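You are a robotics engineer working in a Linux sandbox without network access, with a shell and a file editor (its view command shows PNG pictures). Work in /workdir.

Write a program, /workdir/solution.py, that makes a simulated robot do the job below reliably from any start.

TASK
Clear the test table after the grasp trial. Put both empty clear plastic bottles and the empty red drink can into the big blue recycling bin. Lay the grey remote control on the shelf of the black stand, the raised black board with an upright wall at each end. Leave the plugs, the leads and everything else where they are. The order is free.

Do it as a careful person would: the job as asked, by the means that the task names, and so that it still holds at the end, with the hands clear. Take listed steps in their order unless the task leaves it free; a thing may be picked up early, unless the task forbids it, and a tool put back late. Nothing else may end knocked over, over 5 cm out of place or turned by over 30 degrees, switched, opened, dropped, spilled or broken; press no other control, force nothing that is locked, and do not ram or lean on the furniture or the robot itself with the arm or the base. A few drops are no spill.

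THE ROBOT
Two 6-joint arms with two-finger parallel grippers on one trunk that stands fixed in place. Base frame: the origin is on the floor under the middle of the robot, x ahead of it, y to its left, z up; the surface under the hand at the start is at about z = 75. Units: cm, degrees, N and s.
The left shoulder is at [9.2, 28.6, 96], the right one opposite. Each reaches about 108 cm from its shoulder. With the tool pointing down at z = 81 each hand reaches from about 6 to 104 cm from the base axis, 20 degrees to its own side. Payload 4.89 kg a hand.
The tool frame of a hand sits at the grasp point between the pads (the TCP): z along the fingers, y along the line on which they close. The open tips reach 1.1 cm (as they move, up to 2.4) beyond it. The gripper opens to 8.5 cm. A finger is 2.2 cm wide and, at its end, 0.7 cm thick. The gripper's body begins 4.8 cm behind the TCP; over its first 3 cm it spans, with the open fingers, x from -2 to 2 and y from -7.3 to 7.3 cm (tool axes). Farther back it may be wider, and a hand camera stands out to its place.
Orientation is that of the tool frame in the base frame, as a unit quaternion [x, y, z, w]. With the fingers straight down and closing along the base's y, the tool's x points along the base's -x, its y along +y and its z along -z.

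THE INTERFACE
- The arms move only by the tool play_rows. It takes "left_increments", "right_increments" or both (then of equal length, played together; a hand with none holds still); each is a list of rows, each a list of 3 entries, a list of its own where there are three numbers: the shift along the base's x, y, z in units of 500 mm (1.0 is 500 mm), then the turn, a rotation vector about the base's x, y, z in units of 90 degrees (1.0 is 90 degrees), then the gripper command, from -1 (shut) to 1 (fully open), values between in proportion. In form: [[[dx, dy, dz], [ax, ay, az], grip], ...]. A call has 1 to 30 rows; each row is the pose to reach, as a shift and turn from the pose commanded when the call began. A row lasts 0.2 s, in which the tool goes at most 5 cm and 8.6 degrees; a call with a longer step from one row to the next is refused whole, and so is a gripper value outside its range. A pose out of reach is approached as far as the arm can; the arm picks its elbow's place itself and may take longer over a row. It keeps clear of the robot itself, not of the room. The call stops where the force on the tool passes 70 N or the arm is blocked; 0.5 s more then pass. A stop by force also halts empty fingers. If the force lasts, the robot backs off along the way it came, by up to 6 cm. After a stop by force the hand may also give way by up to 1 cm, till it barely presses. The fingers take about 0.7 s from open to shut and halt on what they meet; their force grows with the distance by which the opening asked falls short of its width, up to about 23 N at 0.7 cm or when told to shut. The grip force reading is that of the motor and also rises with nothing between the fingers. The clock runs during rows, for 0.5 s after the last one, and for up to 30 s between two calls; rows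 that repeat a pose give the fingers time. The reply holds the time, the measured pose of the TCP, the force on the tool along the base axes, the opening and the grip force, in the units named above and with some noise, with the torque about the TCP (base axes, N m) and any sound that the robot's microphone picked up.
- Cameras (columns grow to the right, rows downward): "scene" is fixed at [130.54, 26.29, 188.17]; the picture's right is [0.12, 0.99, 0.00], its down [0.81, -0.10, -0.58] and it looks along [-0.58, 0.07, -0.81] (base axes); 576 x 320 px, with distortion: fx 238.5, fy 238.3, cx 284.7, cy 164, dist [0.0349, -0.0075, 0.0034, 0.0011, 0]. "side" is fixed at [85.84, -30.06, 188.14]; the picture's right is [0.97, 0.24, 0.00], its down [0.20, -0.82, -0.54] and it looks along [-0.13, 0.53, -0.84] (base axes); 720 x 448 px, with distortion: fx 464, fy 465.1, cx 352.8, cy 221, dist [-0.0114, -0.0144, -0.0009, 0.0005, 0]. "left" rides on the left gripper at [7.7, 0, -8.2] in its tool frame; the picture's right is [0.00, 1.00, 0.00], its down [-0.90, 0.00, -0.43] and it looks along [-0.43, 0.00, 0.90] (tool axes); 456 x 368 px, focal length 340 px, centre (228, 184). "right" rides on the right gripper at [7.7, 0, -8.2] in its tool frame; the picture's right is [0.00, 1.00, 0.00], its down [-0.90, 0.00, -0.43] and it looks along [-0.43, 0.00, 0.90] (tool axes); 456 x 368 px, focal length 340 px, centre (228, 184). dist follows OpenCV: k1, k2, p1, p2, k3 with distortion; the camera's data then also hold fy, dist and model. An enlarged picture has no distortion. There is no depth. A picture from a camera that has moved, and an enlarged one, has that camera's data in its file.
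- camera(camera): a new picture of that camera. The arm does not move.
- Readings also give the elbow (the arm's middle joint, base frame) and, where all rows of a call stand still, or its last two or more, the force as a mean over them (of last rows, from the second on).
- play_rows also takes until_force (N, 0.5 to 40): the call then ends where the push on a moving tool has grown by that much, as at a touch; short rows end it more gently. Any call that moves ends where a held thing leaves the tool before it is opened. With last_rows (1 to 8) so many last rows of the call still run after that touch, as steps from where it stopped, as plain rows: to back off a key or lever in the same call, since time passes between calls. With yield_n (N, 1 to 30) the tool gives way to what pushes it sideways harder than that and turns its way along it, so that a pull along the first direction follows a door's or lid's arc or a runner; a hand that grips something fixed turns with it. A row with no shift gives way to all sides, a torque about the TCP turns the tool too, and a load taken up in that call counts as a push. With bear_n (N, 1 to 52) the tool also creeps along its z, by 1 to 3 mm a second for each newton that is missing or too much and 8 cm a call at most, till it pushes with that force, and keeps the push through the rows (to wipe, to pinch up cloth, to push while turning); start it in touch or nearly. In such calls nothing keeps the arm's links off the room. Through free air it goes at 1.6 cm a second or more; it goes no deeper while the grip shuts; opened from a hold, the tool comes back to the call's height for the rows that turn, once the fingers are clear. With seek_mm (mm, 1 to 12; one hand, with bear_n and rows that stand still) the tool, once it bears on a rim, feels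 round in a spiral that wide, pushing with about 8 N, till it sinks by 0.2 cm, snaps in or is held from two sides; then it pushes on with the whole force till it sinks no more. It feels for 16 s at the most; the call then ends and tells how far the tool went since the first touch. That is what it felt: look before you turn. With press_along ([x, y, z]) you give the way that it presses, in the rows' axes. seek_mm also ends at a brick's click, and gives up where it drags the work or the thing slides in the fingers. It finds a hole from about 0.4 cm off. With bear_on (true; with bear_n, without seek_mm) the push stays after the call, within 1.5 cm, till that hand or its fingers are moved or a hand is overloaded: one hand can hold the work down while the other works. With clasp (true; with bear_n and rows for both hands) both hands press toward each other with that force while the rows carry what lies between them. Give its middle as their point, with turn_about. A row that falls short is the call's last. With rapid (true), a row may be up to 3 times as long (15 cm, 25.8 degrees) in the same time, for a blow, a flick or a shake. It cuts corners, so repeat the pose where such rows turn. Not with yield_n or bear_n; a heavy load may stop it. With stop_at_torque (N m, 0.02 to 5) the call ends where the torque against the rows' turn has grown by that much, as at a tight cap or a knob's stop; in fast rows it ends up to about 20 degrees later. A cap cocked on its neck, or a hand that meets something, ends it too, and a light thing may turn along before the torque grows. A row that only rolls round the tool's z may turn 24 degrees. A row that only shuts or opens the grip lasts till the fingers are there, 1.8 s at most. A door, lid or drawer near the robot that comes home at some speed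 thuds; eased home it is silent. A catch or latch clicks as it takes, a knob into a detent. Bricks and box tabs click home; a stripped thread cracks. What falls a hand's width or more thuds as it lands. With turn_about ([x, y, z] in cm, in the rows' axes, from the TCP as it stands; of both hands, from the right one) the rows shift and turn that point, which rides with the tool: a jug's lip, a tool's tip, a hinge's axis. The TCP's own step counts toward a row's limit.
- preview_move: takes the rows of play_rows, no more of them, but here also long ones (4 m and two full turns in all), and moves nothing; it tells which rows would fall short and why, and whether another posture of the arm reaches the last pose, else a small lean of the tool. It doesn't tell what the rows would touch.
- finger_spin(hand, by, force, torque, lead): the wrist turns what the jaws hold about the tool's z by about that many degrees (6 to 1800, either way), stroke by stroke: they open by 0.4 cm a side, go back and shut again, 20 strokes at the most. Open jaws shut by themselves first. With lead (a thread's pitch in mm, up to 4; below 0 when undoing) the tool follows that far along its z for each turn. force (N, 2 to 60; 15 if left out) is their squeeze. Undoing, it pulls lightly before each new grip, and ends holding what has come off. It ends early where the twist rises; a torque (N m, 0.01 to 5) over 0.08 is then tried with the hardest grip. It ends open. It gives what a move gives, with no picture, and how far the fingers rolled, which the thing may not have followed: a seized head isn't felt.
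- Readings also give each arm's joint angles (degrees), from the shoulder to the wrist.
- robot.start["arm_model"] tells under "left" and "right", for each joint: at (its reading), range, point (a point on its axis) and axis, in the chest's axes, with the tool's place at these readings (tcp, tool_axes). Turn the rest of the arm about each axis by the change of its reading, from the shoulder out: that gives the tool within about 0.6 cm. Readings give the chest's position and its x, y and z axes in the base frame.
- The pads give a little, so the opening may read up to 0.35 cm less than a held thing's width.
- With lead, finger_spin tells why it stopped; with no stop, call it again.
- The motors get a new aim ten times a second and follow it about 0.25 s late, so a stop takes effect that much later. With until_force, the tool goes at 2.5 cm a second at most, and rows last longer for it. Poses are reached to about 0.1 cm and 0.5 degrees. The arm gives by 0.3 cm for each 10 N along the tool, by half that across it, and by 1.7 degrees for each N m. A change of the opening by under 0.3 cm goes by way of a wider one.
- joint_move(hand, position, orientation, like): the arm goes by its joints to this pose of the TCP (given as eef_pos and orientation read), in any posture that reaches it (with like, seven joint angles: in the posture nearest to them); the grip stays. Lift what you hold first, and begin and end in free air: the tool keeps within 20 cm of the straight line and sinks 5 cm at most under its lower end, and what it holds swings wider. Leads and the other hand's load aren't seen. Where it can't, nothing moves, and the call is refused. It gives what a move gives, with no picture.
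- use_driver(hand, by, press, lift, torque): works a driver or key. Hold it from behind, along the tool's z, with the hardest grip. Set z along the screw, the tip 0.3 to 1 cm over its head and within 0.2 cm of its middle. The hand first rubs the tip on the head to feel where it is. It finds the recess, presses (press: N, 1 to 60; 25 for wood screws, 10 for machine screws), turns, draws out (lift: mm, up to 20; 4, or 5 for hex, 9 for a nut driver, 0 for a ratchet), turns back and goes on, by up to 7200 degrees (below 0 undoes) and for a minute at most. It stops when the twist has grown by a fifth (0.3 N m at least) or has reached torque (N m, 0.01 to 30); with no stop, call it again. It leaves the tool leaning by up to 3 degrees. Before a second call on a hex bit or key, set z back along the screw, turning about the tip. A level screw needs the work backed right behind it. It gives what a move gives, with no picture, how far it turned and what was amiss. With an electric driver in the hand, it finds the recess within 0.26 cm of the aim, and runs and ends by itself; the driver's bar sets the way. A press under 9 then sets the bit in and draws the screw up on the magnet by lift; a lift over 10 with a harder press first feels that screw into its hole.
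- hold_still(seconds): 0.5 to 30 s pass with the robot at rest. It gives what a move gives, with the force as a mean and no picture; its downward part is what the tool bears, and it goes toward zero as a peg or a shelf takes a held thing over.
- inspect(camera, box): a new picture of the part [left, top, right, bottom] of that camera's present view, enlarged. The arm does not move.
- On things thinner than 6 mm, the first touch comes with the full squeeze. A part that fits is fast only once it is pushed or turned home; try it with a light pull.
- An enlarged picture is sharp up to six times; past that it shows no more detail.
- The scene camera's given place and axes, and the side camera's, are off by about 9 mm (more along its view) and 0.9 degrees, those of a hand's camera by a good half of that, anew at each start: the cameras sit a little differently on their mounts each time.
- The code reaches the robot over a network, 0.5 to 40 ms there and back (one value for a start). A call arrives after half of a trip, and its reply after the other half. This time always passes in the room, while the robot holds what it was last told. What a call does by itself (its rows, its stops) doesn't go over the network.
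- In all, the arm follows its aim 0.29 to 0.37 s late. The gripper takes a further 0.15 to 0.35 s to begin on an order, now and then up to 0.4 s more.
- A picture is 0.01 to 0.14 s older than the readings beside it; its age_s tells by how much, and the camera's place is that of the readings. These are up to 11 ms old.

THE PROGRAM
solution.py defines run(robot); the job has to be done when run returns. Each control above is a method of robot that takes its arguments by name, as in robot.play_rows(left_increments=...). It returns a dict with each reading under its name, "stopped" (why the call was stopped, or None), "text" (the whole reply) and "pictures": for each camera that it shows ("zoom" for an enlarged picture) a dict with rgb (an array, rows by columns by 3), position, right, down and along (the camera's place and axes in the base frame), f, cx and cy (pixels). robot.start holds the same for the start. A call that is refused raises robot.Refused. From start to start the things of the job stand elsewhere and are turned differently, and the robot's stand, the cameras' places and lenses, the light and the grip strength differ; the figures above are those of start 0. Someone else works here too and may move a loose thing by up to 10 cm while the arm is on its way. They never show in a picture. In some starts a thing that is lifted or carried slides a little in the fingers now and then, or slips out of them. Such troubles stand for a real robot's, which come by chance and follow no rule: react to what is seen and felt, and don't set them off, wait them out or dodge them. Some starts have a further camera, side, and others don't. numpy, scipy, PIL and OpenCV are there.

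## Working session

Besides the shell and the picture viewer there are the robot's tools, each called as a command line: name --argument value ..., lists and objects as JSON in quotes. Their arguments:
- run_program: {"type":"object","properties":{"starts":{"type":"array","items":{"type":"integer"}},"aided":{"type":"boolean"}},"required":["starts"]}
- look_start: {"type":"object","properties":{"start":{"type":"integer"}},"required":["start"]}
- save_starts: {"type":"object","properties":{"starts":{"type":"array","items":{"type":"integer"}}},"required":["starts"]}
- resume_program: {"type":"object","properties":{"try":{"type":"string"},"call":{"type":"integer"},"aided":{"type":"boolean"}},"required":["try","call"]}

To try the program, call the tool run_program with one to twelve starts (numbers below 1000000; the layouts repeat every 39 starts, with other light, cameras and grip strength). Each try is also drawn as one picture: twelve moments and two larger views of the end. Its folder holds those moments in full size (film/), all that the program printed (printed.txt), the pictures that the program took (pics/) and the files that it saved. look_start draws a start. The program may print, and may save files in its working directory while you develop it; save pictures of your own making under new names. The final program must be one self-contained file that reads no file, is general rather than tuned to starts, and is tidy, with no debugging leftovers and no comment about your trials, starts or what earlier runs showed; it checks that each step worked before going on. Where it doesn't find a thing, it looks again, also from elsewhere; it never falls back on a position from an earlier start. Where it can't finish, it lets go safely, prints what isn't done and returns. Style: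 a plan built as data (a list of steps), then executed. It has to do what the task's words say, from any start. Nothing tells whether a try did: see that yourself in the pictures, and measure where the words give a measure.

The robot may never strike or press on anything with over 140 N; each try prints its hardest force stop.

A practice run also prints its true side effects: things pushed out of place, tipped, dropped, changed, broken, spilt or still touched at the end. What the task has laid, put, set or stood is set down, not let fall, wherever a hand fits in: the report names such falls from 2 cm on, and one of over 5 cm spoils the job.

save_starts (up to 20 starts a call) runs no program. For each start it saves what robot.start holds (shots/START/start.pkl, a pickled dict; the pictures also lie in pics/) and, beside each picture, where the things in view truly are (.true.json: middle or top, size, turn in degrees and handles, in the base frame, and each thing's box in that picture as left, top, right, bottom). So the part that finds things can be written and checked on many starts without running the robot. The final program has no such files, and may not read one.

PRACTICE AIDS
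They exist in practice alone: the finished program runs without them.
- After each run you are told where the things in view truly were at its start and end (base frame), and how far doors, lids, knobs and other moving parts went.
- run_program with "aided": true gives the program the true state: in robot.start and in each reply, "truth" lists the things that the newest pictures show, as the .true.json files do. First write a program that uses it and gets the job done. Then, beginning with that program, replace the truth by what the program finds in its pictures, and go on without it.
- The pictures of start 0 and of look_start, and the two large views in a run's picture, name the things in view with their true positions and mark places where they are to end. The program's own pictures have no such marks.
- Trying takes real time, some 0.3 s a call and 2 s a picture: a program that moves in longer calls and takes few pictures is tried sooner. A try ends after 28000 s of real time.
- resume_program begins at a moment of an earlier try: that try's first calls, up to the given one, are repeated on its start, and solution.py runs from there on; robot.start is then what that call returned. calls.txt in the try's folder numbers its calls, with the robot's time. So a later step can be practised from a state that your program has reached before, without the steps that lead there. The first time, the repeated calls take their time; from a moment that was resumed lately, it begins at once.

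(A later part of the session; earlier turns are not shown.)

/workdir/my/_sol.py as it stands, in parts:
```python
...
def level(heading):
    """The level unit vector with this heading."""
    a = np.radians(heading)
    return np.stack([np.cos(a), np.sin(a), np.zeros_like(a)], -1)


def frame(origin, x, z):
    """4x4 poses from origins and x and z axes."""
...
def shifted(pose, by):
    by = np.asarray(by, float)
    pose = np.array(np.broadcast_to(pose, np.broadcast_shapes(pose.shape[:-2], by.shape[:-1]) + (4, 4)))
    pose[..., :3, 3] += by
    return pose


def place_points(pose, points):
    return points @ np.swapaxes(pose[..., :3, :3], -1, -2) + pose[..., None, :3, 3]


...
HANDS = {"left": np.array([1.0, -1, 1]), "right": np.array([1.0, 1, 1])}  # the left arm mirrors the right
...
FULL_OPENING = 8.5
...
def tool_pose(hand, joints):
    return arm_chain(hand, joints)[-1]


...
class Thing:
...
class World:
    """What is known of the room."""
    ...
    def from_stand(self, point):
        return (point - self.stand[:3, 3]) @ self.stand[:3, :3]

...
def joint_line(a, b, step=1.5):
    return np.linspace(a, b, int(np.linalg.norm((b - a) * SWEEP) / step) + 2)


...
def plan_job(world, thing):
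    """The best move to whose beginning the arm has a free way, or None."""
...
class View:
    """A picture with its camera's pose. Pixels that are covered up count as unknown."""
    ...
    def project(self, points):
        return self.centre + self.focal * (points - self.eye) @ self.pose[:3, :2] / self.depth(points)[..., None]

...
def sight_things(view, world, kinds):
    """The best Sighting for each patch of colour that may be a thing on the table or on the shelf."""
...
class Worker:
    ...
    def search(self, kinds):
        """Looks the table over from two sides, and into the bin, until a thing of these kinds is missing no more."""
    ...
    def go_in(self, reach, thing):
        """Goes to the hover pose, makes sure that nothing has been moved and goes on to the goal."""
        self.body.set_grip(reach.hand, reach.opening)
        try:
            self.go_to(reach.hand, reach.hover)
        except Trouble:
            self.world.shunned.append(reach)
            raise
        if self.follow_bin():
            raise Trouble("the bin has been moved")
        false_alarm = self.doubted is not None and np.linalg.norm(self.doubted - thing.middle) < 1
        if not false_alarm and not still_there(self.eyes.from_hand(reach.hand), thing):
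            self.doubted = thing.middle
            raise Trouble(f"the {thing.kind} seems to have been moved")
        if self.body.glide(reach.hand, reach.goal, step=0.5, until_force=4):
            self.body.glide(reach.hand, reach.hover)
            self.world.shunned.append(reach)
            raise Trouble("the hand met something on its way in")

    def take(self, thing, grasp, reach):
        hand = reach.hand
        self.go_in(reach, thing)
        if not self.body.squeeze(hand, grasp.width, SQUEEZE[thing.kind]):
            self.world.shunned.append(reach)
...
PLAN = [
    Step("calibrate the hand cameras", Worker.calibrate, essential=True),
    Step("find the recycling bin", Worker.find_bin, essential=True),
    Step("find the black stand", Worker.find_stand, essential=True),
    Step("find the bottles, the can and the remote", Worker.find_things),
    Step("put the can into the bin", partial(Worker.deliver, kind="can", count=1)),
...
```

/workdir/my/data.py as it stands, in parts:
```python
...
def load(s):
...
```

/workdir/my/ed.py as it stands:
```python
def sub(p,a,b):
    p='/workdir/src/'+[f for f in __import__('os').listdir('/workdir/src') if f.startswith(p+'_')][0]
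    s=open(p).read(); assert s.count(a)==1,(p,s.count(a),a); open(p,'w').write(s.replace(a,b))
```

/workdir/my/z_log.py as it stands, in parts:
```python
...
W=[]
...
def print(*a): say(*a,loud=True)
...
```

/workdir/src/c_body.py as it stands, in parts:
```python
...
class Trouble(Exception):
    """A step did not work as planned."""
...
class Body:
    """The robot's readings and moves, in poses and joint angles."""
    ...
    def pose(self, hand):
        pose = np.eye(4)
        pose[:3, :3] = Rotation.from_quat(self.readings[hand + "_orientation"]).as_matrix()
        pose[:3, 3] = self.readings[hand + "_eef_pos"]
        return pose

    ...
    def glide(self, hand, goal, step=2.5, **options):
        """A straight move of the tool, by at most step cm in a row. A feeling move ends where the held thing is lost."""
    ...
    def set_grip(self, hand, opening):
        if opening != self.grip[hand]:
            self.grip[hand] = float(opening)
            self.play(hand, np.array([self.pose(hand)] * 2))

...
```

View /workdir/m.png

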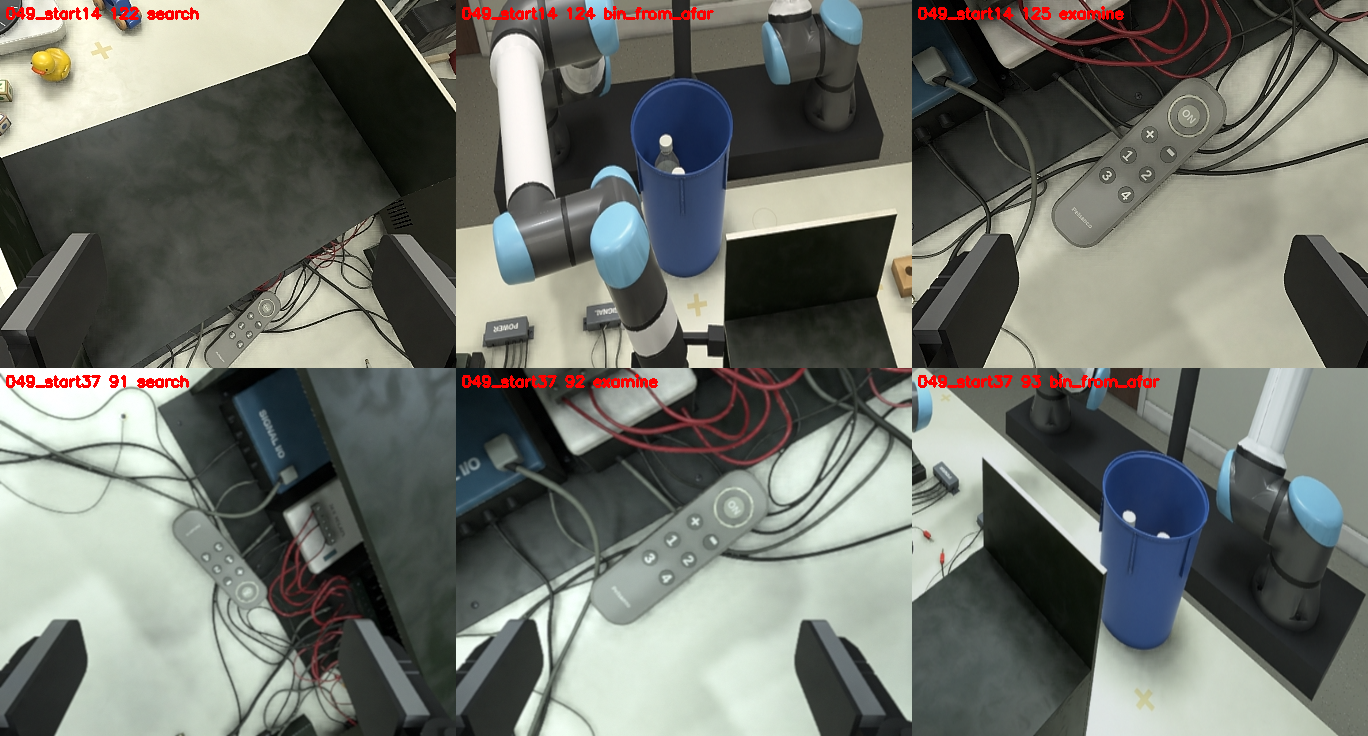

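```bash
cd /workdir; python - <<'E'
import sys; sys.path.insert(0,'my')
from ed import sub
sub('b','''    (-27, 27, -21, -15, 0, 2),              # its base plate
    (-8, 27, -19, -15, 0, 9),               # the leads that hang out of it
    (-8, 27, -22, -15, 0, 5),
''','')
sub('b','''# The same for small things with gaps between them, into which something may roll.
CLUTTER = np.array([
''','''# The same for low and small things, onto which or between which something may fall.
CLUTTER = np.array([
    (-27, 27, -21, -15, 0, 2),              # the stand's base plate
    (-8, 27, -19, -15, 0, 9),               # the leads that hang out of the stand
    (-8, 27, -22, -15, 0, 5),
''')
E
cd my; cat > t61.py <<'E'
from lib import *
import time
for (x,y,a),bin_ in (((93.8,-9.0,14),(31.2,-4.2)),((92.2,-8.3,9),(30.2,-9.3)),((85,-8,-20),(31.2,-4.2)),((98,-10,60),(31.2,-4.2)),((88,-11,100),(31.2,-4.2))):
    for lee in (0,4,8):
        w=World(frame([96.8,14.8,75],X,Z),np.array(bin_),leeway=lee); t=Thing('remote',frame([x,y,75.95],level(a*1.),Z)); w.things=[t]
        t0=time.time(); m=plan_job(w,t)
        print((x,y,a),lee,type(m).__name__, m and (m.pick.hand,m.pick.goal[:3,3].round(1),m.pick.goal[:3,2].round(2),round(m.pick.score,1)),round(time.time()-t0))
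        if m: break
E
OMP_NUM_THREADS=1 timeout 500 python -u t61.py
```

```text
(93.8, -9.0, 14) 0 NoneType None 1
(93.8, -9.0, 14) 4 Transfer ('right', array([ 87.9, -10.5,  77.6]), array([ 0.39,  0.1 , -0.91]), np.float64(2.4)) 1
(92.2, -8.3, 9) 0 NoneType None 1
(92.2, -8.3, 9) 4 Transfer ('right', array([86.2, -9.2, 77.6]), array([ 0.4 ,  0.06, -0.91]), np.float64(0.1)) 1
(85, -8, -20) 0 NoneType None 2
(85, -8, -20) 4 NoneType None 1
(85, -8, -20) 8 Swing ('right', array([91.9, -6.6, 78.1]), array([ 0.22,  0.6 , -0.77]), np.float64(-3.7)) 5
(98, -10, 60) 0 Transfer ('right', array([ 95.7, -14. ,  77.6]), array([ 0.32,  0.56, -0.77]), np.float64(2.2)) 1
(88, -11, 100) 0 Transfer ('right', array([ 88.5, -13.8,  77.6]), array([-0.11,  0.63, -0.77]), np.float64(2.0)) 3
```

```bash
cd /workdir; python - <<'E'
import sys; sys.path.insert(0,'my')
from ed import sub
sub('h','''        if self.body.glide(reach.hand, reach.goal, step=0.5, until_force=4):
            self.body.glide(reach.hand, reach.hover)
            self.world.shunned.append(reach)
            raise Trouble("the hand met something on its way in")
''','''        if self.body.glide(reach.hand, reach.goal, step=0.5, until_force=4):
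            touch = self.body.pose(reach.hand)
            if not thing.setbacks or np.linalg.norm((touch - reach.goal)[:3, 3]) > 1.3:
                self.body.glide(reach.hand, reach.hover)
                self.world.shunned.append(reach)
                raise Trouble("the hand met something on its way in")
            reach.goal = shifted(touch, 0.2 * Z)  # a thing that has fallen may lie on something, such as a lead
            self.body.glide(reach.hand, reach.goal)
''')
E
cat > my/z_leads.py <<'E'

import os,time
DR=np.random.default_rng(int(time.time()*1000)%2**31)
TODO=[1]; _sweep=Body.sweep
def sweep(s,hand,a,b,**k):
    w=W[0]
    if not TODO[0] or hand not in w.loads or len(w.loads[hand])!=14: return _sweep(s,hand,a,b,**k)
    line=joint_line(a,b,0.5); P=tool_pose(hand,line)[:,:3,3]; y=w.world.from_stand(P)[:,1]
    hit=np.flatnonzero(y>DR.uniform(-26,-21))
    if not len(hit): return _sweep(s,hand,a,b,**k)
    TODO[0]=0
    if hit[0]>0: _sweep(s,hand,a,line[hit[0]],**k)
    s.set_grip(hand,FULL_OPENING); print('DROP remote',s.pose(hand)[:3,3].round(),w.world.from_stand(s.pose(hand)[:3,3]).round())
    return 'the held thing left the tool'
Body.sweep=sweep
PLAN[4:7]=[]
E
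cd my; cat > t62.py <<'E'
from lib import *
import pickle,re
KINDS={'drink can':'can','water bottle':'bottle','remote control':'remote'}
n=0
for f in sorted(glob.glob('/workdir/runs/0[24][2-9]_*/log.pkl')):
    run=os.path.dirname(f)
    try: L=pickle.load(open(f,'rb')); wh,mo=pickle.load(open(run+'/eyes.pkl','rb')); m=re.search(r'stand \[ *([-\d.]+) +([-\d.]+)',open(run+'/trace.txt').read()); sx,sy=map(float,m.groups())
    except Exception as e: continue
    w=World(frame([sx,sy,75],X,Z),leeway=10)
    for i,e in enumerate(L):
        if e['cam'] not in HANDS or e['note'] not in('search','examine','find_stand') or 'truth' not in e['reply']: continue
        p=e['reply']['pictures'][e['cam']]; v=View(p,wh[e['cam']],mo[e['cam']])
        px=v.project(place_points(w.stand,np.array([[5.,-18,3]])))[0]
        if not(0<px[0]<456 and 0<px[1]<368): continue
        n+=1
        for s in sight_things(v,w,['can','bottle']):
            d=min([np.linalg.norm(np.array(t['centre'])-s.thing.middle) for t in e['reply']['truth'] if KINDS.get(t['name'])==s.thing.kind],default=99)
            if d>6 and s.quality>0.12 and s.seen>0.5: print(run[-12:],i+1,s.thing.kind,w.from_stand(s.thing.middle).round(),round(s.quality,2),round(s.seen,2))
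print(n)
E
OMP_NUM_THREADS=1 timeout 550 python -u t62.py
```

```text
s/022_start1 71 can [ 20. -18.   3.] 0.2 0.64
s/022_start1 82 can [ 20. -19.   6.] 0.2 1.0
s/022_start1 92 can [ 13. -20.   3.] 0.15 1.0
s/022_start1 102 can [ 20. -19.   3.] 0.18 0.68
s/022_start1 112 can [ 10. -18.   6.] 0.14 1.0
s/022_start1 122 can [ 19. -20.   6.] 0.19 0.51
/022_start17 52 can [  4. -18.   3.] 0.26 0.6
/022_start17 54 can [  4. -18.   3.] 0.34 0.61
/022_start23 69 can [-33.  40.   3.] 0.12 1.0
/022_start23 69 can [ 13. -18.   3.] 0.15 1.0
/022_start23 85 can [ 21. -18.   3.] 0.24 0.82
/022_start23 96 can [  5. -19.   6.] 0.2 0.55
/022_start23 97 can [ 18. -22.   3.] 0.15 1.0
/022_start23 97 can [  6. -21.   6.] 0.2 1.0
/022_start23 182 can [ 20. -18.   3.] 0.24 0.85
/022_start23 182 can [  4. -21.   3.] 0.15 0.71
/022_start23 199 can [  3. -18.   6.] 0.14 0.57
/022_start23 208 can [ 11. -20.   3.] 0.14 1.0
/022_start23 209 can [ 19. -20.   6.] 0.16 0.58
/022_start23 209 can [  2. -18.   3.] 0.45 0.56
/022_start24 63 can [  8. -18.   6.] 0.28 0.55
/022_start24 66 can [  5. -18.   3.] 0.29 0.72
/022_start24 92 can [ 13. -20.   6.] 0.16 1.0
/022_start24 97 can [ 12. -19.   3.] 0.18 1.0
/022_start24 112 can [ 13. -20.   6.] 0.17 1.0
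/022_start24 113 can [ 13. -19.   6.] 0.19 1.0
/022_start24 117 can [ 12. -19.   3.] 0.19 1.0
/022_start27 67 can [  4. -18.   6.] 0.2 0.76
s/022_start3 85 can [ 26. -18.   6.] 0.23 0.84
s/022_start3 87 can [  5. -19.   3.] 0.22 0.66
s/022_start3 120 can [ 12. -20.   3.] 0.22 1.0
s/022_start3 125 can [ 20. -19.   6.] 0.24 1.0
s/022_start3 140 can [ 23. -18.   3.] 0.13 1.0
s/022_start3 141 can [  4. -18.   3.] 0.29 0.57
s/022_start3 171 can [  3. -18.   3.] 0.21 0.61
s/022_start3 186 can [  4. -19.   3.] 0.23 0.65
s/022_start3 200 can [ 23. -18.   3.] 0.13 1.0
s/022_start3 214 can [ 13. -18.   6.] 0.15 0.63
s/022_start3 257 can [ 12. -20.   6.] 0.14 1.0
/023_start23 21 can [ 20. -20.   6.] 0.19 1.0
/023_start23 27 can [-30.  39.   6.] 0.12 1.0
s/025_start0 52 can [ 12. -20.   6.] 0.19 1.0
s/025_start0 115 can [ 11. -18.   3.] 0.17 0.98
/025_start23 50 can [ 16. -20.   6.] 0.15 0.98
/025_start23 80 can [ 20. -20.   6.] 0.16 1.0
/025_start23 110 can [ 20. -18.   3.] 0.14 1.0
/025_start23 137 can [  3. -18.   3.] 0.14 0.57
/025_start23 140 can [ 17. -18.   3.] 0.17 1.0
/025_start23 150 can [  6. -18.   3.] 0.29 0.67
/025_start23 167 can [  3. -18.   3.] 0.23 0.6
/025_start23 170 can [ 20. -20.   6.] 0.18 1.0
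/025_start23 180 can [  6. -18.   3.] 0.31 0.67
/025_start23 200 can [ 20. -20.   6.] 0.18 1.0
/025_start23 226 can [ 20. -20.   6.] 0.18 1.0
/025_start23 253 can [  4. -18.   3.] 0.19 0.57
/025_start23 256 can [ 20. -20.   6.] 0.19 1.0
/025_start23 266 can [  6. -18.   3.] 0.29 0.66
/025_start23 283 can [  4. -18.   3.] 0.22 0.58
/025_start23 286 can [ 20. -20.   6.] 0.18 1.0
/025_start23 296 can [  6. -18.   3.] 0.2 0.71
/025_start23 313 can [  3. -19.   3.] 0.15 0.61
/025_start23 316 can [ 18. -19.   3.] 0.14 1.0
/025_start23 326 can [  6. -18.   3.] 0.29 0.68
/025_start23 346 can [ 20. -20.   6.] 0.17 1.0
/025_start23 376 can [ 18. -19.   3.] 0.16 1.0
/025_start23 382 can [ 11. -18.   3.] 0.12 1.0
/025_start23 402 can [ 18. -19.   3.] 0.15 1.0
/025_start23 428 can [ 15. -20.   6.] 0.15 1.0
/025_start23 454 can [ 18. -18.   3.] 0.29 1.0
s/025_start3 44 can [ 25. -19.   6.] 0.13 1.0
s/025_start3 72 can [ 12. -18.   3.] 0.17 0.85
s/025_start3 98 can [ 16. -18.   6.] 0.14 0.88
s/025_start3 130 can [ 19. -19.   6.] 0.17 1.0
s/025_start3 156 can [ 16. -18.   6.] 0.16 0.85
s/025_start3 182 can [ 16. -18.   6.] 0.16 0.83
s/025_start3 208 can [ 17. -18.   3.] 0.12 1.0
/049_start14 76 can [  2. -18.   3.] 0.16 1.0
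/049_start33 87 can [ 17. -18.   6.] 0.15 0.98
/049_start37 96 can [  5. -18.   6.] 0.15 0.84
/049_start37 100 can [  6. -18.   6.] 0.21 0.79
/049_start37 104 can [  4. -18.   6.] 0.18 0.88
/049_start37 112 can [  4. -18.   6.] 0.16 0.88
s/049_start9 94 can [ 13. -18.   3.] 0.13 1.0
477
```

```bash
cd /workdir && ls src my && cat mk.sh && wc -l src/*.py && cat src/b_world.py
```

```text
my:
_sol.py
afar.py
cand0.pkl
cand1.pkl
data.py
dry.sh
e50.py
e51.py
e52.py
e53.py
e54.py
ed.py
ev.py
ev2.py
faces.pkl
lib.py
lm.py
logs.py
m.png
m_scene.png
m_side.png
mont.py
mounts.pkl
o1.txt
o2.txt
off.py
pm.py
pm2.py
rep.sh
rows.pkl
solution_020.py
solution_045.py
sq.sh
src_before_rescue
src_before_tidy
src_before_watch
sweep.png
sweep.py
sweep2.py
t1.py
t10.py
t11.py
t12.py
t13.py
t14.py
t15.py
t16.py
t17.py
t18.py
t19.py
t2.py
t20.py
t21.py
t22.py
t23.py
t24.py
t25.py
t3.py
t30.py
t31.py
t32.py
t33.py
t34.py
t35.py
t36.py
t37.py
t38.py
t39.py
t4.py
t40.py
t41.py
t42.py
t43.py
t44.py
t45.py
t46.py
t47.py
t48.py
t49.py
t5.py
t50.py
t6.py
t60.py
t61.py
t62.py
t7.py
t8.py
t9.py
top.png
top.py
win.sh
wire.png
wire.py
z_aided.py
z_aided_keep.py
z_bin.py
z_common.py
z_drop.py
z_feel.py
z_feel2.py
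z_flip.py
z_grip.py
z_leads.py
z_log.py
z_look.py
z_nudge.py
z_only_bottle.py
z_only_can.py
z_p1.py
z_resume.py
z_run.py
z_wall.py

src:
a_kin.py
b_world.py
c_body.py
d_grasp.py
e_view.py
f_find.py
g_eyes.py
h_work.py
i_plan.py
#!/bin/bash
cd /workdir; cat src/[a-y]_*.py $1 > solution.py; python -c "import solution"
  158 src/a_kin.py
  294 src/b_world.py
  110 src/c_body.py
  451 src/d_grasp.py
  125 src/e_view.py
  233 src/f_find.py
   70 src/g_eyes.py
  482 src/h_work.py
   48 src/i_plan.py
 1971 total


# ---------------------------------------------------------------- the things and the room

TABLE = 75.0
BIN_HEIGHT, BIN_RIM, BIN_FOOT, BIN_FLOOR = 27.0, 12.0, 9.5, TABLE + 0.4
SHELF_HEIGHT, SHELF_LENGTH, SHELF_WIDTH, WALL_HEIGHT, WALL_THICKNESS = 25.6, 51.6, 30.0, 40.6, 1.2

# A thing's frame lies in its middle, with x along its length (toward the cap or the lid).
# Outlines give the radius, or the remote's half width, along x.
OUTLINES = {
    "bottle": np.array([(-10.15, 2.7), (-9.4, 3.2), (3.8, 3.2), (5.6, 2.6), (7.4, 1.4), (8.4, 1.4), (8.5, 1.55),
                        (10.15, 1.55)]),
    "can": np.array([(-6.1, 2.6), (-5.3, 3.3), (4.6, 3.3), (5.8, 2.7), (6.1, 2.7)]),
    "remote": np.array([(-9.2, 1.0), (-8.5, 2.0), (-7.5, 2.5), (-6.5, 2.65), (6.5, 2.65), (7.5, 2.5), (8.5, 2.0),
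                        (9.2, 1.0)]),
}
REMOTE_THICKNESS = 1.9
BALLS = {
    "bottle": np.array([(x, 0, 0, 3.3) for x in (-7.2, -4.5, -2, 0.5, 3.2)] + [(6.5, 0, 0, 2.1), (8.9, 0, 0, 1.6)]),
    "can": np.array([(x, 0, 0, 3.4) for x in (-3, -1, 1, 3)]),
    "remote": np.array([(x, y, 0, 1.05) for x in np.linspace(-8.1, 8.1, 7) for y in (-1.6, 1.6)]),
}

# Boxes (x from, to, y from, to, height from, to) to keep out of, measured from the foot of the stand's middle.
FURNITURE = np.array([
    (-27.1, -25.7, -15.2, 15.2, 0, 40.8),   # the stand's near wall
    (25.7, 27.1, -15.2, 15.2, 0, 40.8),     # its far wall
    (-27, 27, -15.2, 15.2, 0, 25.6),        # its shelf and what is under it
    (-21, 100, -126, -68, 35, 41),          # the raised desk
    (-8, 30, -130, -73, 0, 41),             # its struts
    (-20, 5, -90, -74, 15, 41),
    (5, 20, -74, -65, 20, 42),              # the leads that hang from it
    (-46, 15, -131, -71, 0, 10),            # the rails and the box under it
    (-47, -31, -128, -102, 0, 20),          # the stop button
    (26, 41, -59, -43, 0, 100),             # the pole
    (2, 41, -65, -40, 80, 120),             # its lamp
    (24, 35, -82, -22, 0, 5),               # its rail
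    (31, 80, -50, 0, 0, 40),                # the computer
    (-18, -4, 60, 74, 0, 36),               # the post beside the turntable
], float)
# The same for low and small things, onto which or between which something may fall.
CLUTTER = np.array([
    (-27, 27, -21, -15, 0, 2),              # the stand's base plate
    (-8, 27, -19, -15, 0, 9),               # the leads that hang out of the stand
    (-8, 27, -22, -15, 0, 5),
    (-52.5, -46, -47, -33.5, 0, 3),         # the two junction boxes
    (-52.5, -46, -71.5, -58, 0, 3),
    (-52.5, -39, 33, 54, 0, 10),            # the toys and the turntable
    (-35, 12, 32, 82, 0, 8),
    (-42, -6, 49, 82, 0, 6),
], float)
# Parts of the table without leads, measured in the same way.
BARE_SPOTS = np.hstack([grid([-62], range(-96, 33, 8), [0]), grid((-53, -44), range(-8, 25, 8), [0])]).T
# The robot's own plate, shoulders and mast, in the base frame (heights from the table).
TRUNK = np.array([(-16, 15.9, -56, 56, -10, 6.5), (-1.5, 13.5, -49.5, -34.5, 0, 15), (-1.5, 13.5, 34.5, 49.5, 0, 15),
                  (-13, -5, -4, 4, 0, 80), (-17, 2, -12, 12, 70, 92)], float)
FAR_TABLE = np.array([(60, 200, -200, 200, 0, 43)], float)  # kept out of until the stand is found
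PARKED = np.array([-5, -25, 60, 35, 90, 0.0])
ARM_MARGIN, HAND_MARGIN, SELF_MARGIN = 1.0, 0.5, 2.5
NUDGE = 10.0  # how far someone else may move a loose thing


@dataclass(eq=False)
class Thing:
    kind: str
    pose: np.ndarray
    setbacks: int = 0
    leeway: float = 0  # how far the hand may reach down into clutter for it

    @property
    def middle(self):
        return self.pose[:3, 3]

    @property
    def axis(self):
        return self.pose[:3, 0]

    @property
    def standing(self):
        return abs(self.axis[2]) > 0.7

    @property
    def face_down(self):
        return self.kind == "remote" and self.pose[2, 2] < 0


def box_distance(points, boxes):
    nearest = np.full(points.shape[:-1], np.inf, points.dtype)
    x, y, z = (np.ascontiguousarray(points[..., i]) for i in range(3))
    for x0, x1, y0, y1, z0, z1 in boxes.tolist():
        a, b, c = np.maximum(x0 - x, x - x1), np.maximum(y0 - y, y - y1), np.maximum(z0 - z, z - z1)
        outside = np.sqrt(np.maximum(a, 0) ** 2 + np.maximum(b, 0) ** 2 + np.maximum(c, 0) ** 2)
        nearest = np.minimum(nearest, outside + np.minimum(np.maximum(np.maximum(a, b), c), 0))
    return nearest


def ball_distance(points, centres, radii):
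    squares = dot(points, points)[..., None] - 2 * points @ np.swapaxes(centres, -1, -2)
    return (np.sqrt(np.maximum(squares + dot(centres, centres)[..., None, :], 0)) - radii).min(-1)


def trunk_distance(points):
    return box_distance((points - TABLE * Z).astype(np.float32), TRUNK)


def beyond_shoulder(hand, points):
    return np.linalg.norm(points - SHOULDER * HANDS[hand], axis=-1) > 24


def bin_distance(points, spot):
    """Distance from the wall of the bin that stands at this spot."""
    radius, height = np.hypot(points[..., 0] - spot[0], points[..., 1] - spot[1]), points[..., 2] - TABLE
    on_wall = np.clip(height, 0, BIN_HEIGHT - 0.3)
    wall = BIN_FOOT + 0.4 + (BIN_RIM - BIN_FOOT - 0.8) * on_wall / BIN_HEIGHT
    return np.hypot(radius - wall, height - on_wall) - 0.45


@dataclass
class World:
    """What is known of the room."""
    stand: np.ndarray = None
    bin: np.ndarray = None
    things: list = field(default_factory=list)
    joints: dict = field(default_factory=lambda: dict.fromkeys(HANDS, PARKED))
    floor: float = TABLE                          # the hands stay above it; raised while things may stand about unseen
    shunned: list = field(default_factory=list)   # the reaches that did not work
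    leeway: float = 0                             # the clutter counts as lower by so much

    def without(self, thing):
        return replace(self, things=[t for t in self.things if t is not thing])

    def in_bin(self, thing):
        return np.linalg.norm(thing.middle[:2] - self.bin) < BIN_FOOT

    def outside_bin(self):
        return replace(self, things=[t for t in self.things if not self.in_bin(t)])

    def from_stand(self, point):
        return (point - self.stand[:3, 3]) @ self.stand[:3, :3]

    def on_table(self, point, overhang):
        x, y, _ = self.from_stand(point)
        return -77 - overhang < x < 30 and -128 < y < 80

    def over_shelf(self, point, border):
        x, y, _ = self.from_stand(point)
        return abs(x) < SHELF_LENGTH / 2 - border and abs(y) < SHELF_WIDTH / 2 - border

    def on_shelf(self, thing):
        return thing.middle[2] > TABLE + SHELF_HEIGHT and self.over_shelf(thing.middle, 3)

    def in_place(self, thing):
        return self.on_shelf(thing) and not thing.face_down if thing.kind == "remote" else self.in_bin(thing)

    def shift_bin(self, spot):
        """Puts the bin on this spot, with what it holds."""
        for thing in list(filter(self.in_bin, self.things)):
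            thing.pose = shifted(thing.pose, np.r_[spot - self.bin, 0])
        self.bin = spot

    def with_bin_at(self, spot):
        trial = replace(self, things=[replace(t) if self.in_bin(t) else t for t in self.things])
        trial.shift_bin(spot)
        return trial

    def distance(self, points):
        """Distance from the furniture, the bin and the loose things."""
        if self.stand is None:
            nearest = box_distance(points - TABLE * Z, FAR_TABLE)
        else:
            boxes = np.vstack([FURNITURE, CLUTTER - (0, 0, 0, 0, self.leeway, self.leeway)])
            nearest = box_distance(place_points(np.linalg.inv(self.stand), points).astype(np.float32), boxes)
        if self.bin is not None:
            nearest = np.minimum(nearest, bin_distance(points, self.bin))
        for thing in self.things:
            balls = BALLS[thing.kind]
            nearest = np.minimum(nearest, ball_distance(points, place_points(thing.pose, balls[:, :3]), balls[:, 3]))
        return nearest

    def near_bin(self, hand, joints, load):
        """For each posture, whether the bin could be in the way after someone has moved it."""
        if self.bin is None:
            return np.zeros(len(joints), bool)
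        links, link_radii, tool = arm_balls(hand, joints)
        balls = hand_balls(FULL_OPENING) if load is None else np.vstack([hand_balls(FULL_OPENING), load])
        points, radii = np.concatenate([links, place_points(tool, balls[:, :3])], 1), np.r_[link_radii, balls[:, 3]] + 1
        low = points[..., 2] - radii < TABLE + BIN_HEIGHT
        close = np.linalg.norm(points[..., :2] - self.bin, axis=-1) - radii < BIN_RIM + NUDGE
        return (low & close & beyond_shoulder(hand, points)).any(1)

    def clearance(self, hand, joints, opening=FULL_OPENING, load=None):
        """The room to spare in each posture, beyond the margins. load: balls in the tool frame."""
        joints = np.asarray(joints, float)
        spare = np.full(joints.shape[:-1], -99.0)
        valid = allowed(joints)
        if valid.any():
            parts = np.array_split(joints[valid], valid.sum() // 400 + 1)
            spare[valid] = np.concatenate([self._clearance(hand, part, opening, load) for part in parts])
        return spare

    def _clearance(self, hand, joints, opening, load):
        links, link_radii, tool = arm_balls(hand, joints)
        balls = hand_balls(opening)
        margins = np.where(balls[:, 3] < 1, 0, HAND_MARGIN)  # the fingertips may come close
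        if load is not None:
            balls, margins = np.vstack([balls, load]), np.r_[margins, np.zeros(len(load))]
        gripper = place_points(tool, balls[:, :3])
        points, radii = np.concatenate([links, gripper], 1), np.r_[link_radii, balls[:, 3]]
        near = len(link_radii) - 14  # the shoulder, the upper arm, the elbow and the forearm
        floors = np.where(np.arange(len(radii)) < near, TABLE, self.floor)
        room = np.minimum(self.distance(points), points[..., 2] - floors) - radii
        room -= np.r_[np.full(len(link_radii), ARM_MARGIN), margins]
        idle, idle_radii, idle_tool = arm_balls(other(hand), self.joints[other(hand)])
        idle = np.vstack([idle, place_points(idle_tool, np.array([(0, 0, -14.0), (0, 0, -5)]))])
        to_idle = ball_distance(points, idle, np.r_[idle_radii, 10, 9]) - radii - 2 * SELF_MARGIN
        to_own = ball_distance(gripper, links[:, :near], link_radii[:near]) - balls[:, 3] - SELF_MARGIN
        links_to_trunk = np.where(beyond_shoulder(hand, links), trunk_distance(links) - link_radii - SELF_MARGIN, np.inf)
        gripper_to_trunk = trunk_distance(gripper) - balls[:, 3] - margins
        return np.concatenate([room, to_idle, to_own, links_to_trunk, gripper_to_trunk], 1).min(1)


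# ---------------------------------------------------------------- paths

SWEEP = np.array([1.5, 1.5, 1.0, 0.6, 0.5, 0.3])  # cm that the hand or its load moves for a degree of each joint


def joint_line(a, b, step=1.5):
    return np.linspace(a, b, int(np.linalg.norm((b - a) * SWEEP) / step) + 2)


def legs_of(path, risky):
    """The path in straight legs, as (start, end, whether it is risky). The risky ones are short."""
    for a, b in zip(path, path[1:]):
        line = joint_line(a, b)
        for risk, steps in itertools.groupby(range(1, len(line)), key=risky(line).__getitem__):
            steps = list(steps)
            for part in np.array_split(steps, len(steps) // 14 + 1 if risk else 1):
                yield line[part[0] - 1], line[part[-1]], risk


def find_path(start, goal, clearance, rng):
    """Joint waypoints from start to goal with room to spare all along, or None."""
    ends = clearance(np.array([start, goal]))
    if ends[1] < -0.5:
        return None
    for margin in (4.0, 2.0, 0.5):
        def free(a, b):
            line = joint_line(a, b)
            # the wanted margin fades toward ends that have less
            ramps = [end - 0.3 + 0.15 * np.maximum(np.linalg.norm((line - q) * SWEEP, axis=1) - 3, 0)
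                     for end, q in zip(ends, (start, goal))]
            return (clearance(line) >= np.minimum(margin, np.minimum(*ramps))).all()

        path = [start, goal] if free(start, goal) else grow_trees(start, goal, free, rng)
        if path:
            return shorten(path, free, rng)
    return None


def grow_trees(start, goal, free, rng):
    """Random trees from both ends, until they meet."""
    trees = [[[start]], [[goal]]]
    for turn in range(250):
        grown, facing = trees[turn % 2], trees[1 - turn % 2]
        aim = start + rng.random() * (goal - start) + rng.normal(0, 10 + turn / 6, 6) - (0, 12, 0, 0, 0, 0)
        aim = np.clip(aim, JOINT_LOW, JOINT_HIGH)
        branch = min(grown, key=lambda b: np.linalg.norm((b[-1] - aim) * SWEEP))
        node = branch[-1] + (aim - branch[-1]) * min(1, 25 / np.linalg.norm((aim - branch[-1]) * SWEEP))
        if free(branch[-1], node):
            grown.append(branch + [node])
            mate = min(facing, key=lambda b: np.linalg.norm((b[-1] - node) * SWEEP))
            if free(node, mate[-1]):
                path = grown[-1] + mate[::-1]
                return path[::-1] if turn % 2 else path
    return None


def shorten(path, free, rng):
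    """Drops the waypoints that are not needed and draws the others toward the straight line."""
    for _ in range(12):
        i = 1
        while i < len(path) - 1:
            before, here, after = path[i - 1:i + 2]
            if free(before, after):
                del path[i]
                continue
            lengths = [np.linalg.norm((q - here) * SWEEP) for q in (before, after)]
            straight = before + (after - before) * lengths[0] / sum(lengths)
            nearer = here + (straight - here) * rng.random(6) * 0.7
            if free(before, nearer) and free(nearer, after):
                path[i] = nearer
            i += 1
    return path
```

```bash
cd /workdir && cat src/f_find.py
```

```text
# ---------------------------------------------------------------- finding things in pictures

SOLIDS = {
    "bottle": solid(OUTLINES["bottle"][:5], 24),
    "can": solid(OUTLINES["can"], 24),
    "remote": np.array([(x, side * y, z) for x, y in OUTLINES["remote"] for side in (-1, 1) for z in (-0.6, 0.75)]),
    "bin": solid([(0, BIN_FOOT), (BIN_HEIGHT - 0.8, BIN_RIM), (BIN_HEIGHT, BIN_RIM - 0.1)], 48),
}
# The coloured part of a wall, as (x, radius) pairs. The bottles' labels sit at two heights; a can may be either way up.
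BANDS = {
    "bottle": np.array([[(-0.85, 3.15), (3.2, 3.15)], [(0.45, 3.15), (4.55, 3.15)]]),
    "can": np.array([[(-4.3, 3.2), (4.5, 3.2), (5.4, 2.8)], [(-5.4, 2.8), (-4.5, 3.2), (4.3, 3.2)]]),
}
COLOURS = {"bottle": "label", "can": "red", "remote": "grey", "bin": "blue"}
PATCH_AREAS = {"bottle": (3, 70), "can": (10, 200), "remote": (30, 300)}  # square cm
WIDE, NARROW = (0.4, 0.9, 1.6), (0.1, 0.25, 0.5)  # cm to either side of an outline at which colours are compared


def band_outline(view, pose, band):
    """The outline of the visible side of a band."""
    _, y, z = (view.eye - pose[:3, 3]) @ pose[:3, :3]
    spread = np.arccos(min(band[:, 1].max() / np.hypot(y, z), 0.99))
    around = level(np.degrees(np.arctan2(z, y) + np.linspace(-spread, spread, 13)))[:, [2, 0, 1]]
    arcs = np.array([x * X + radius * around for x, radius in band])
    return view.project(place_points(pose, np.vstack([arcs[0], arcs[1:-1, -1], arcs[-1, ::-1], arcs[-2::-1, 0]])))


def cues(view, kind, band, pose, gaps):
    """The contrast along a thing's outlines, in its own colour and in shade."""
    gaps = np.maximum(np.multiply(gaps, view.focal / view.depth(pose[:3, 3])), 1)
    hull = view.hull(place_points(pose, SOLIDS[kind]))
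    if kind == "remote":  # darker than the table, lighter than the shelf and the leads
        shade = view.contrast(hull, "shade", 0.35 if pose[2, 3] < TABLE + SHELF_HEIGHT else -0.35, gaps)
        return [np.maximum(shade, -0.85 * shade)]
    if kind == "bin":
        return [view.contrast(hull, "blue", 1, gaps)]
    shade = abs(view.contrast(hull, "shade", 0.2, gaps)) if kind == "can" else view.contrast(hull, "tint", 0.2, gaps)
    return [view.contrast(band_outline(view, pose, band), COLOURS[kind], 1, gaps), shade]


def agreement(views, kind, band, pose, gaps):
    return sum(np.nansum(cue) / cue.size for view in views for cue in cues(view, kind, band, pose, gaps))


def moved(pose, values):
    """The pose shifted by x and y and, given a third value, turned about the vertical."""
    turn = turned(6 * values[2] * Z) if len(values) > 2 else np.eye(4)
    return shifted(turn @ shifted(pose, -pose[:3, 3]), pose[:3, 3] + (values[0], values[1], 0))


def slide(score, pose, free):
    """Slides (and, with three free values, turns) a pose to where score(pose, gaps) is best."""
    for gaps, step in ((WIDE, 0.8), (NARROW, 0.2)):
        pose = moved(pose, search_simplex(lambda values: score(moved(pose, values), gaps), np.zeros(free), [step] * free))
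    return pose


@dataclass
class Sighting:
    thing: Thing
    quality: float  # how well the pictures bear out its colour and its shape together, from 0 to 1
    cue: float      # the better of the two
    seen: float     # the share of the outlines that is in view


def fit(views, thing):
    """The best Sighting close to this pose of the thing."""
    sightings = []
    for band in BANDS.get(thing.kind, [None]):
        pose = slide(partial(agreement, views, thing.kind, band), thing.pose, 2 if thing.standing else 3)
        values = np.concatenate([cues(view, thing.kind, band, pose, (0.25, 0.6)) for view in views], 1)
        seen = np.isfinite(values).mean((1, 2))
        borne_out = np.maximum(np.nan_to_num(values).mean((1, 2)), 0) / np.maximum(seen, 0.5 / len(views))
        sightings.append(Sighting(Thing(thing.kind, pose), borne_out[0] * borne_out[-1], borne_out.max(), seen.mean()))
    return max(sightings, key=lambda sighting: sighting.quality)


def still_there(view, thing):
    """Whether a view from very near shows the thing where it was measured."""
    sighting = fit([view], thing)
    along, *across = (sighting.thing.middle - thing.middle) @ thing.pose[:3, :3]
    unmoved = abs(along) < 2.2 and np.hypot(*across) < 1 and sighting.thing.axis @ thing.axis > 0.98
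    return unmoved and sighting.cue > 0.6 * min(sighting.seen, 0.5)


def top_shade(view, remote, reach):
    """The shade of the remote's upper side, so far from its middle toward each end, with a pixel for each mm."""
    x, y = np.meshgrid(np.arange(0.05 - reach, reach, 0.1), np.arange(-1.75, 1.8, 0.1))
    points = np.stack([x, y], -1) @ remote.pose[:3, :2].T + remote.middle + REMOTE_THICKNESS / 2 * Z
    return view.sample("shade", view.project(points))


def mottled(view, sighting):
    """Whether what seems to be the remote is too uneven in shade for that."""
    return sighting.thing.kind == "remote" and sighting.seen > 0.5 and np.nanstd(top_shade(view, sighting.thing, 7.5)) > 0.25


def shows_buttons(view, remote):
    """The remote's face has buttons on both sides of its middle; its back is blank on one side at least."""
    shade = top_shade(view, remote, 4)
    detail = cv2.GaussianBlur(shade, (0, 0), 1) - cv2.GaussianBlur(shade, (0, 0), 3)
    return not any(half.std() < 0.02 for half in np.hsplit(detail, 2))


def patches(view, kind, floor):
    """The middles of the patches of this colour that are about as large as on a thing of this kind."""
    mask = (view.maps["pale" if kind == "remote" and floor > TABLE else COLOURS[kind]] > 0.5).astype(np.uint8)
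    mask = cv2.morphologyEx(mask, cv2.MORPH_CLOSE, disc(view.scale * (0.5 if kind == "remote" else 1.2)))
    if kind == "remote":
        mask = cv2.morphologyEx(mask, cv2.MORPH_OPEN, disc(view.scale * 1.8))  # parts it from the leads
    _, _, stats, middles = cv2.connectedComponentsWithStats(mask)
    for pixels, middle in zip(stats[1:, cv2.CC_STAT_AREA], middles[1:]):
        area = pixels * (view.depth(view.point_at(middle, floor + 3)) / view.focal) ** 2
        if PATCH_AREAS[kind][0] < area < PATCH_AREAS[kind][1]:
            yield middle


def guesses(view, kind, pixel, floor):
    """The ways in which a thing may lie or stand on this floor, with its colour at this pixel."""
    band = BANDS[kind].mean(0) if kind in BANDS else None
    along, radius = (band[:, 0].mean(), OUTLINES[kind][:, 1].max()) if kind in BANDS else (0, REMOTE_THICKNESS / 2)
    point, axes = view.point_at(pixel, floor + radius), level(np.arange(0, 360, 15.0))
    lying = [frame(point - (along + slid) * axis, axis, Z) for axis in axes for slid in (-1.2, 0, 1.2)]
    poses = [max(lying, key=lambda pose: agreement([view], kind, band, pose, WIDE))]
    if kind == "bottle":
        poses.append(frame(poses[0][:3] @ (2 * along, 0, 0, 1), -poses[0][:3, 0], Z))
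    if kind in BANDS:
        point = view.point_at(pixel, floor + OUTLINES[kind][-1, 0] + along)
        poses.append(frame(point + 2.5 * unit((point - view.eye) * (1, 1, 0)) - along * Z, Z, X))
    return [Thing(kind, pose) for pose in poses]


def has_room(world, thing):
    """Whether the thing can be at this place: over the table and not within the furniture."""
    rolls = thing.kind != "remote"  # into the clutter, or into the gap between the table and the robot
    room = World(world.stand, leeway=world.leeway * rolls).distance(thing.middle[None])
    return world.on_table(thing.middle, 3 * rolls) and room > BALLS[thing.kind][0, 3] - 1.1


def sight_things(view, world, kinds):
    """The best Sighting for each patch of colour that may be a thing on the table or on the shelf."""
    for kind, floor in itertools.product(kinds, (TABLE, TABLE + SHELF_HEIGHT)):
        for pixel in patches(view, kind, floor):
            over_shelf = world.over_shelf(view.point_at(pixel, TABLE + SHELF_HEIGHT + 1), 0)
            if over_shelf == (floor > TABLE) and world.on_table(view.point_at(pixel, floor + 3), 4):
                sightings = [fit([view], thing) for thing in guesses(view, kind, pixel, floor)]
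                sightings = [s for s in sightings if has_room(world, s.thing) and not mottled(view, s)]
                if sightings:
                    yield max(sightings, key=lambda sighting: sighting.quality)


def bin_at(spot):
    return Thing("bin", frame(np.r_[spot, TABLE], Z, X))


def sight_bin(views):
    """The best Sighting of the bin, begun from the largest blue patch in each view."""
    sightings = []
    for view in views:
        _, _, stats, middles = cv2.connectedComponentsWithStats((view.maps["blue"] > 0.5).astype(np.uint8))
        for pixel in middles[1:][np.argsort(-stats[1:, cv2.CC_STAT_AREA])[:1]]:
            spots = view.point_at(pixel, TABLE + 0.6 * BIN_HEIGHT)[:2] + grid(*[np.arange(-12, 13, 2)] * 2).T
            spot = max(spots, key=lambda spot: agreement([view], "bin", None, bin_at(spot).pose, (1, 2, 3)))
            sightings.append(fit([view], bin_at(spot)))
    return max(sightings, key=lambda sighting: sighting.quality * sighting.seen, default=None)


def track_bin(view, spot):
    """Where near this spot the view shows the bin, or None, and by how much that place suits better than the spot."""
    def score(place):
        return agreement([view], "bin", None, bin_at(place).pose, (0.7, 1.5, 2.5))

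    best = search_simplex(score, max(spot + grid(*[np.arange(-NUDGE - 2, NUDGE + 3, 2)] * 2).T, key=score), [1, 1])
    return best if score(best) > 0.3 else None, score(best) - score(spot)


def stray_in_bin(view, spot):
    """The place of the largest patch in the bin that is neither the bin's own blue nor covered up, or None."""
    inside = np.zeros(view.maps["blue"].shape, np.uint8)
    opening = np.r_[spot, TABLE + BIN_HEIGHT] + (BIN_RIM - 2) * level(np.arange(0, 360, 10.0))
    cv2.fillConvexPoly(inside, np.round(view.hull(opening)).astype(np.int32), 1)
    mask = cv2.morphologyEx(inside * (view.maps["blue"] < 0.7), cv2.MORPH_OPEN, disc(view.scale))
    _, _, stats, middles = cv2.connectedComponentsWithStats(mask)
    areas = stats[1:, cv2.CC_STAT_AREA] / view.scale ** 2
    if areas.max(initial=0) < 10:
        return None
    offset = view.point_at(middles[1 + areas.argmax()], TABLE + 6)[:2] - spot
    return spot + offset * min(1, 5 / np.linalg.norm(offset))


def stand_faces():
    """The stand's black faces, each as its normal and a grid of points from corner to corner."""
    end, side, outer = SHELF_LENGTH / 2, SHELF_WIDTH / 2, SHELF_LENGTH / 2 + WALL_THICKNESS
    boxes = [(-X, (-outer, -side, 0), (-outer, side, WALL_HEIGHT)), (X, (-end, -side, SHELF_HEIGHT), (-end, side, WALL_HEIGHT)),
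             (Z, (-end, -side, SHELF_HEIGHT), (end, side, SHELF_HEIGHT)), (Y, (-outer, side, 0), (outer, side, SHELF_HEIGHT)),
             (-X, (end, -side, SHELF_HEIGHT), (end, side, WALL_HEIGHT))]
    return [(normal, grid(*[np.unique(np.linspace(a, b, 7)) for a, b in zip(low, high)]).T) for normal, low, high in boxes]


STAND_FACES = stand_faces()


def stand_agreement(views, pose, gaps):
    """How well a stand at this pose explains the black in the views and its edges."""
    total = 0
    for view, (normal, points) in itertools.product(views, STAND_FACES):
        points = place_points(pose, points)
        if (view.eye - points[0]) @ pose[:3, :3] @ normal > 5 and view.depth(points).min() > 5:
            scale, outline = view.focal / view.depth(points).mean(), view.hull(points)
            edges = np.nan_to_num(view.contrast(outline, "black", 1, np.maximum(np.multiply(gaps, scale), 1))).mean()
            inside = view.project(0.85 * points + 0.15 * points.mean(0))
            white = np.nansum(1 - view.sample("black", inside)) / len(inside)
            total += (edges - white) * cv2.arcLength(outline, False) / scale / 100
    return total


def rough_stand(views):
    """The pose anywhere on the table that suits the stand best."""
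    poses = frame(grid(np.arange(76, 120, 4), np.arange(-80, 90, 4), [TABLE]).T, X, Z)
    pose = max(poses, key=lambda pose: stand_agreement(views, pose, (2, 4, 6)))
    return moved(pose, search_simplex(lambda v: stand_agreement(views, moved(pose, v), (1, 2, 3)), np.zeros(3), [2, 2, 0.5]))


def fit_stand(views, rough):
    """The stand's pose near a rough one, and how well it suits the views. It counts as turned only where that is plain."""
    score = partial(stand_agreement, views)
    poses = frame(rough[:3, 3] + grid(np.arange(-7.5, 8, 1.5), np.arange(-7.5, 8, 1.5), [0]).T, X, Z)
    square = slide(score, max(poses, key=partial(score, gaps=(1, 2, 3))), 2)
    askew = slide(score, square, 3)
    pose = askew if score(askew, NARROW) > 1.25 * score(square, NARROW) else square
    return pose, score(pose, WIDE) / len(views)
```

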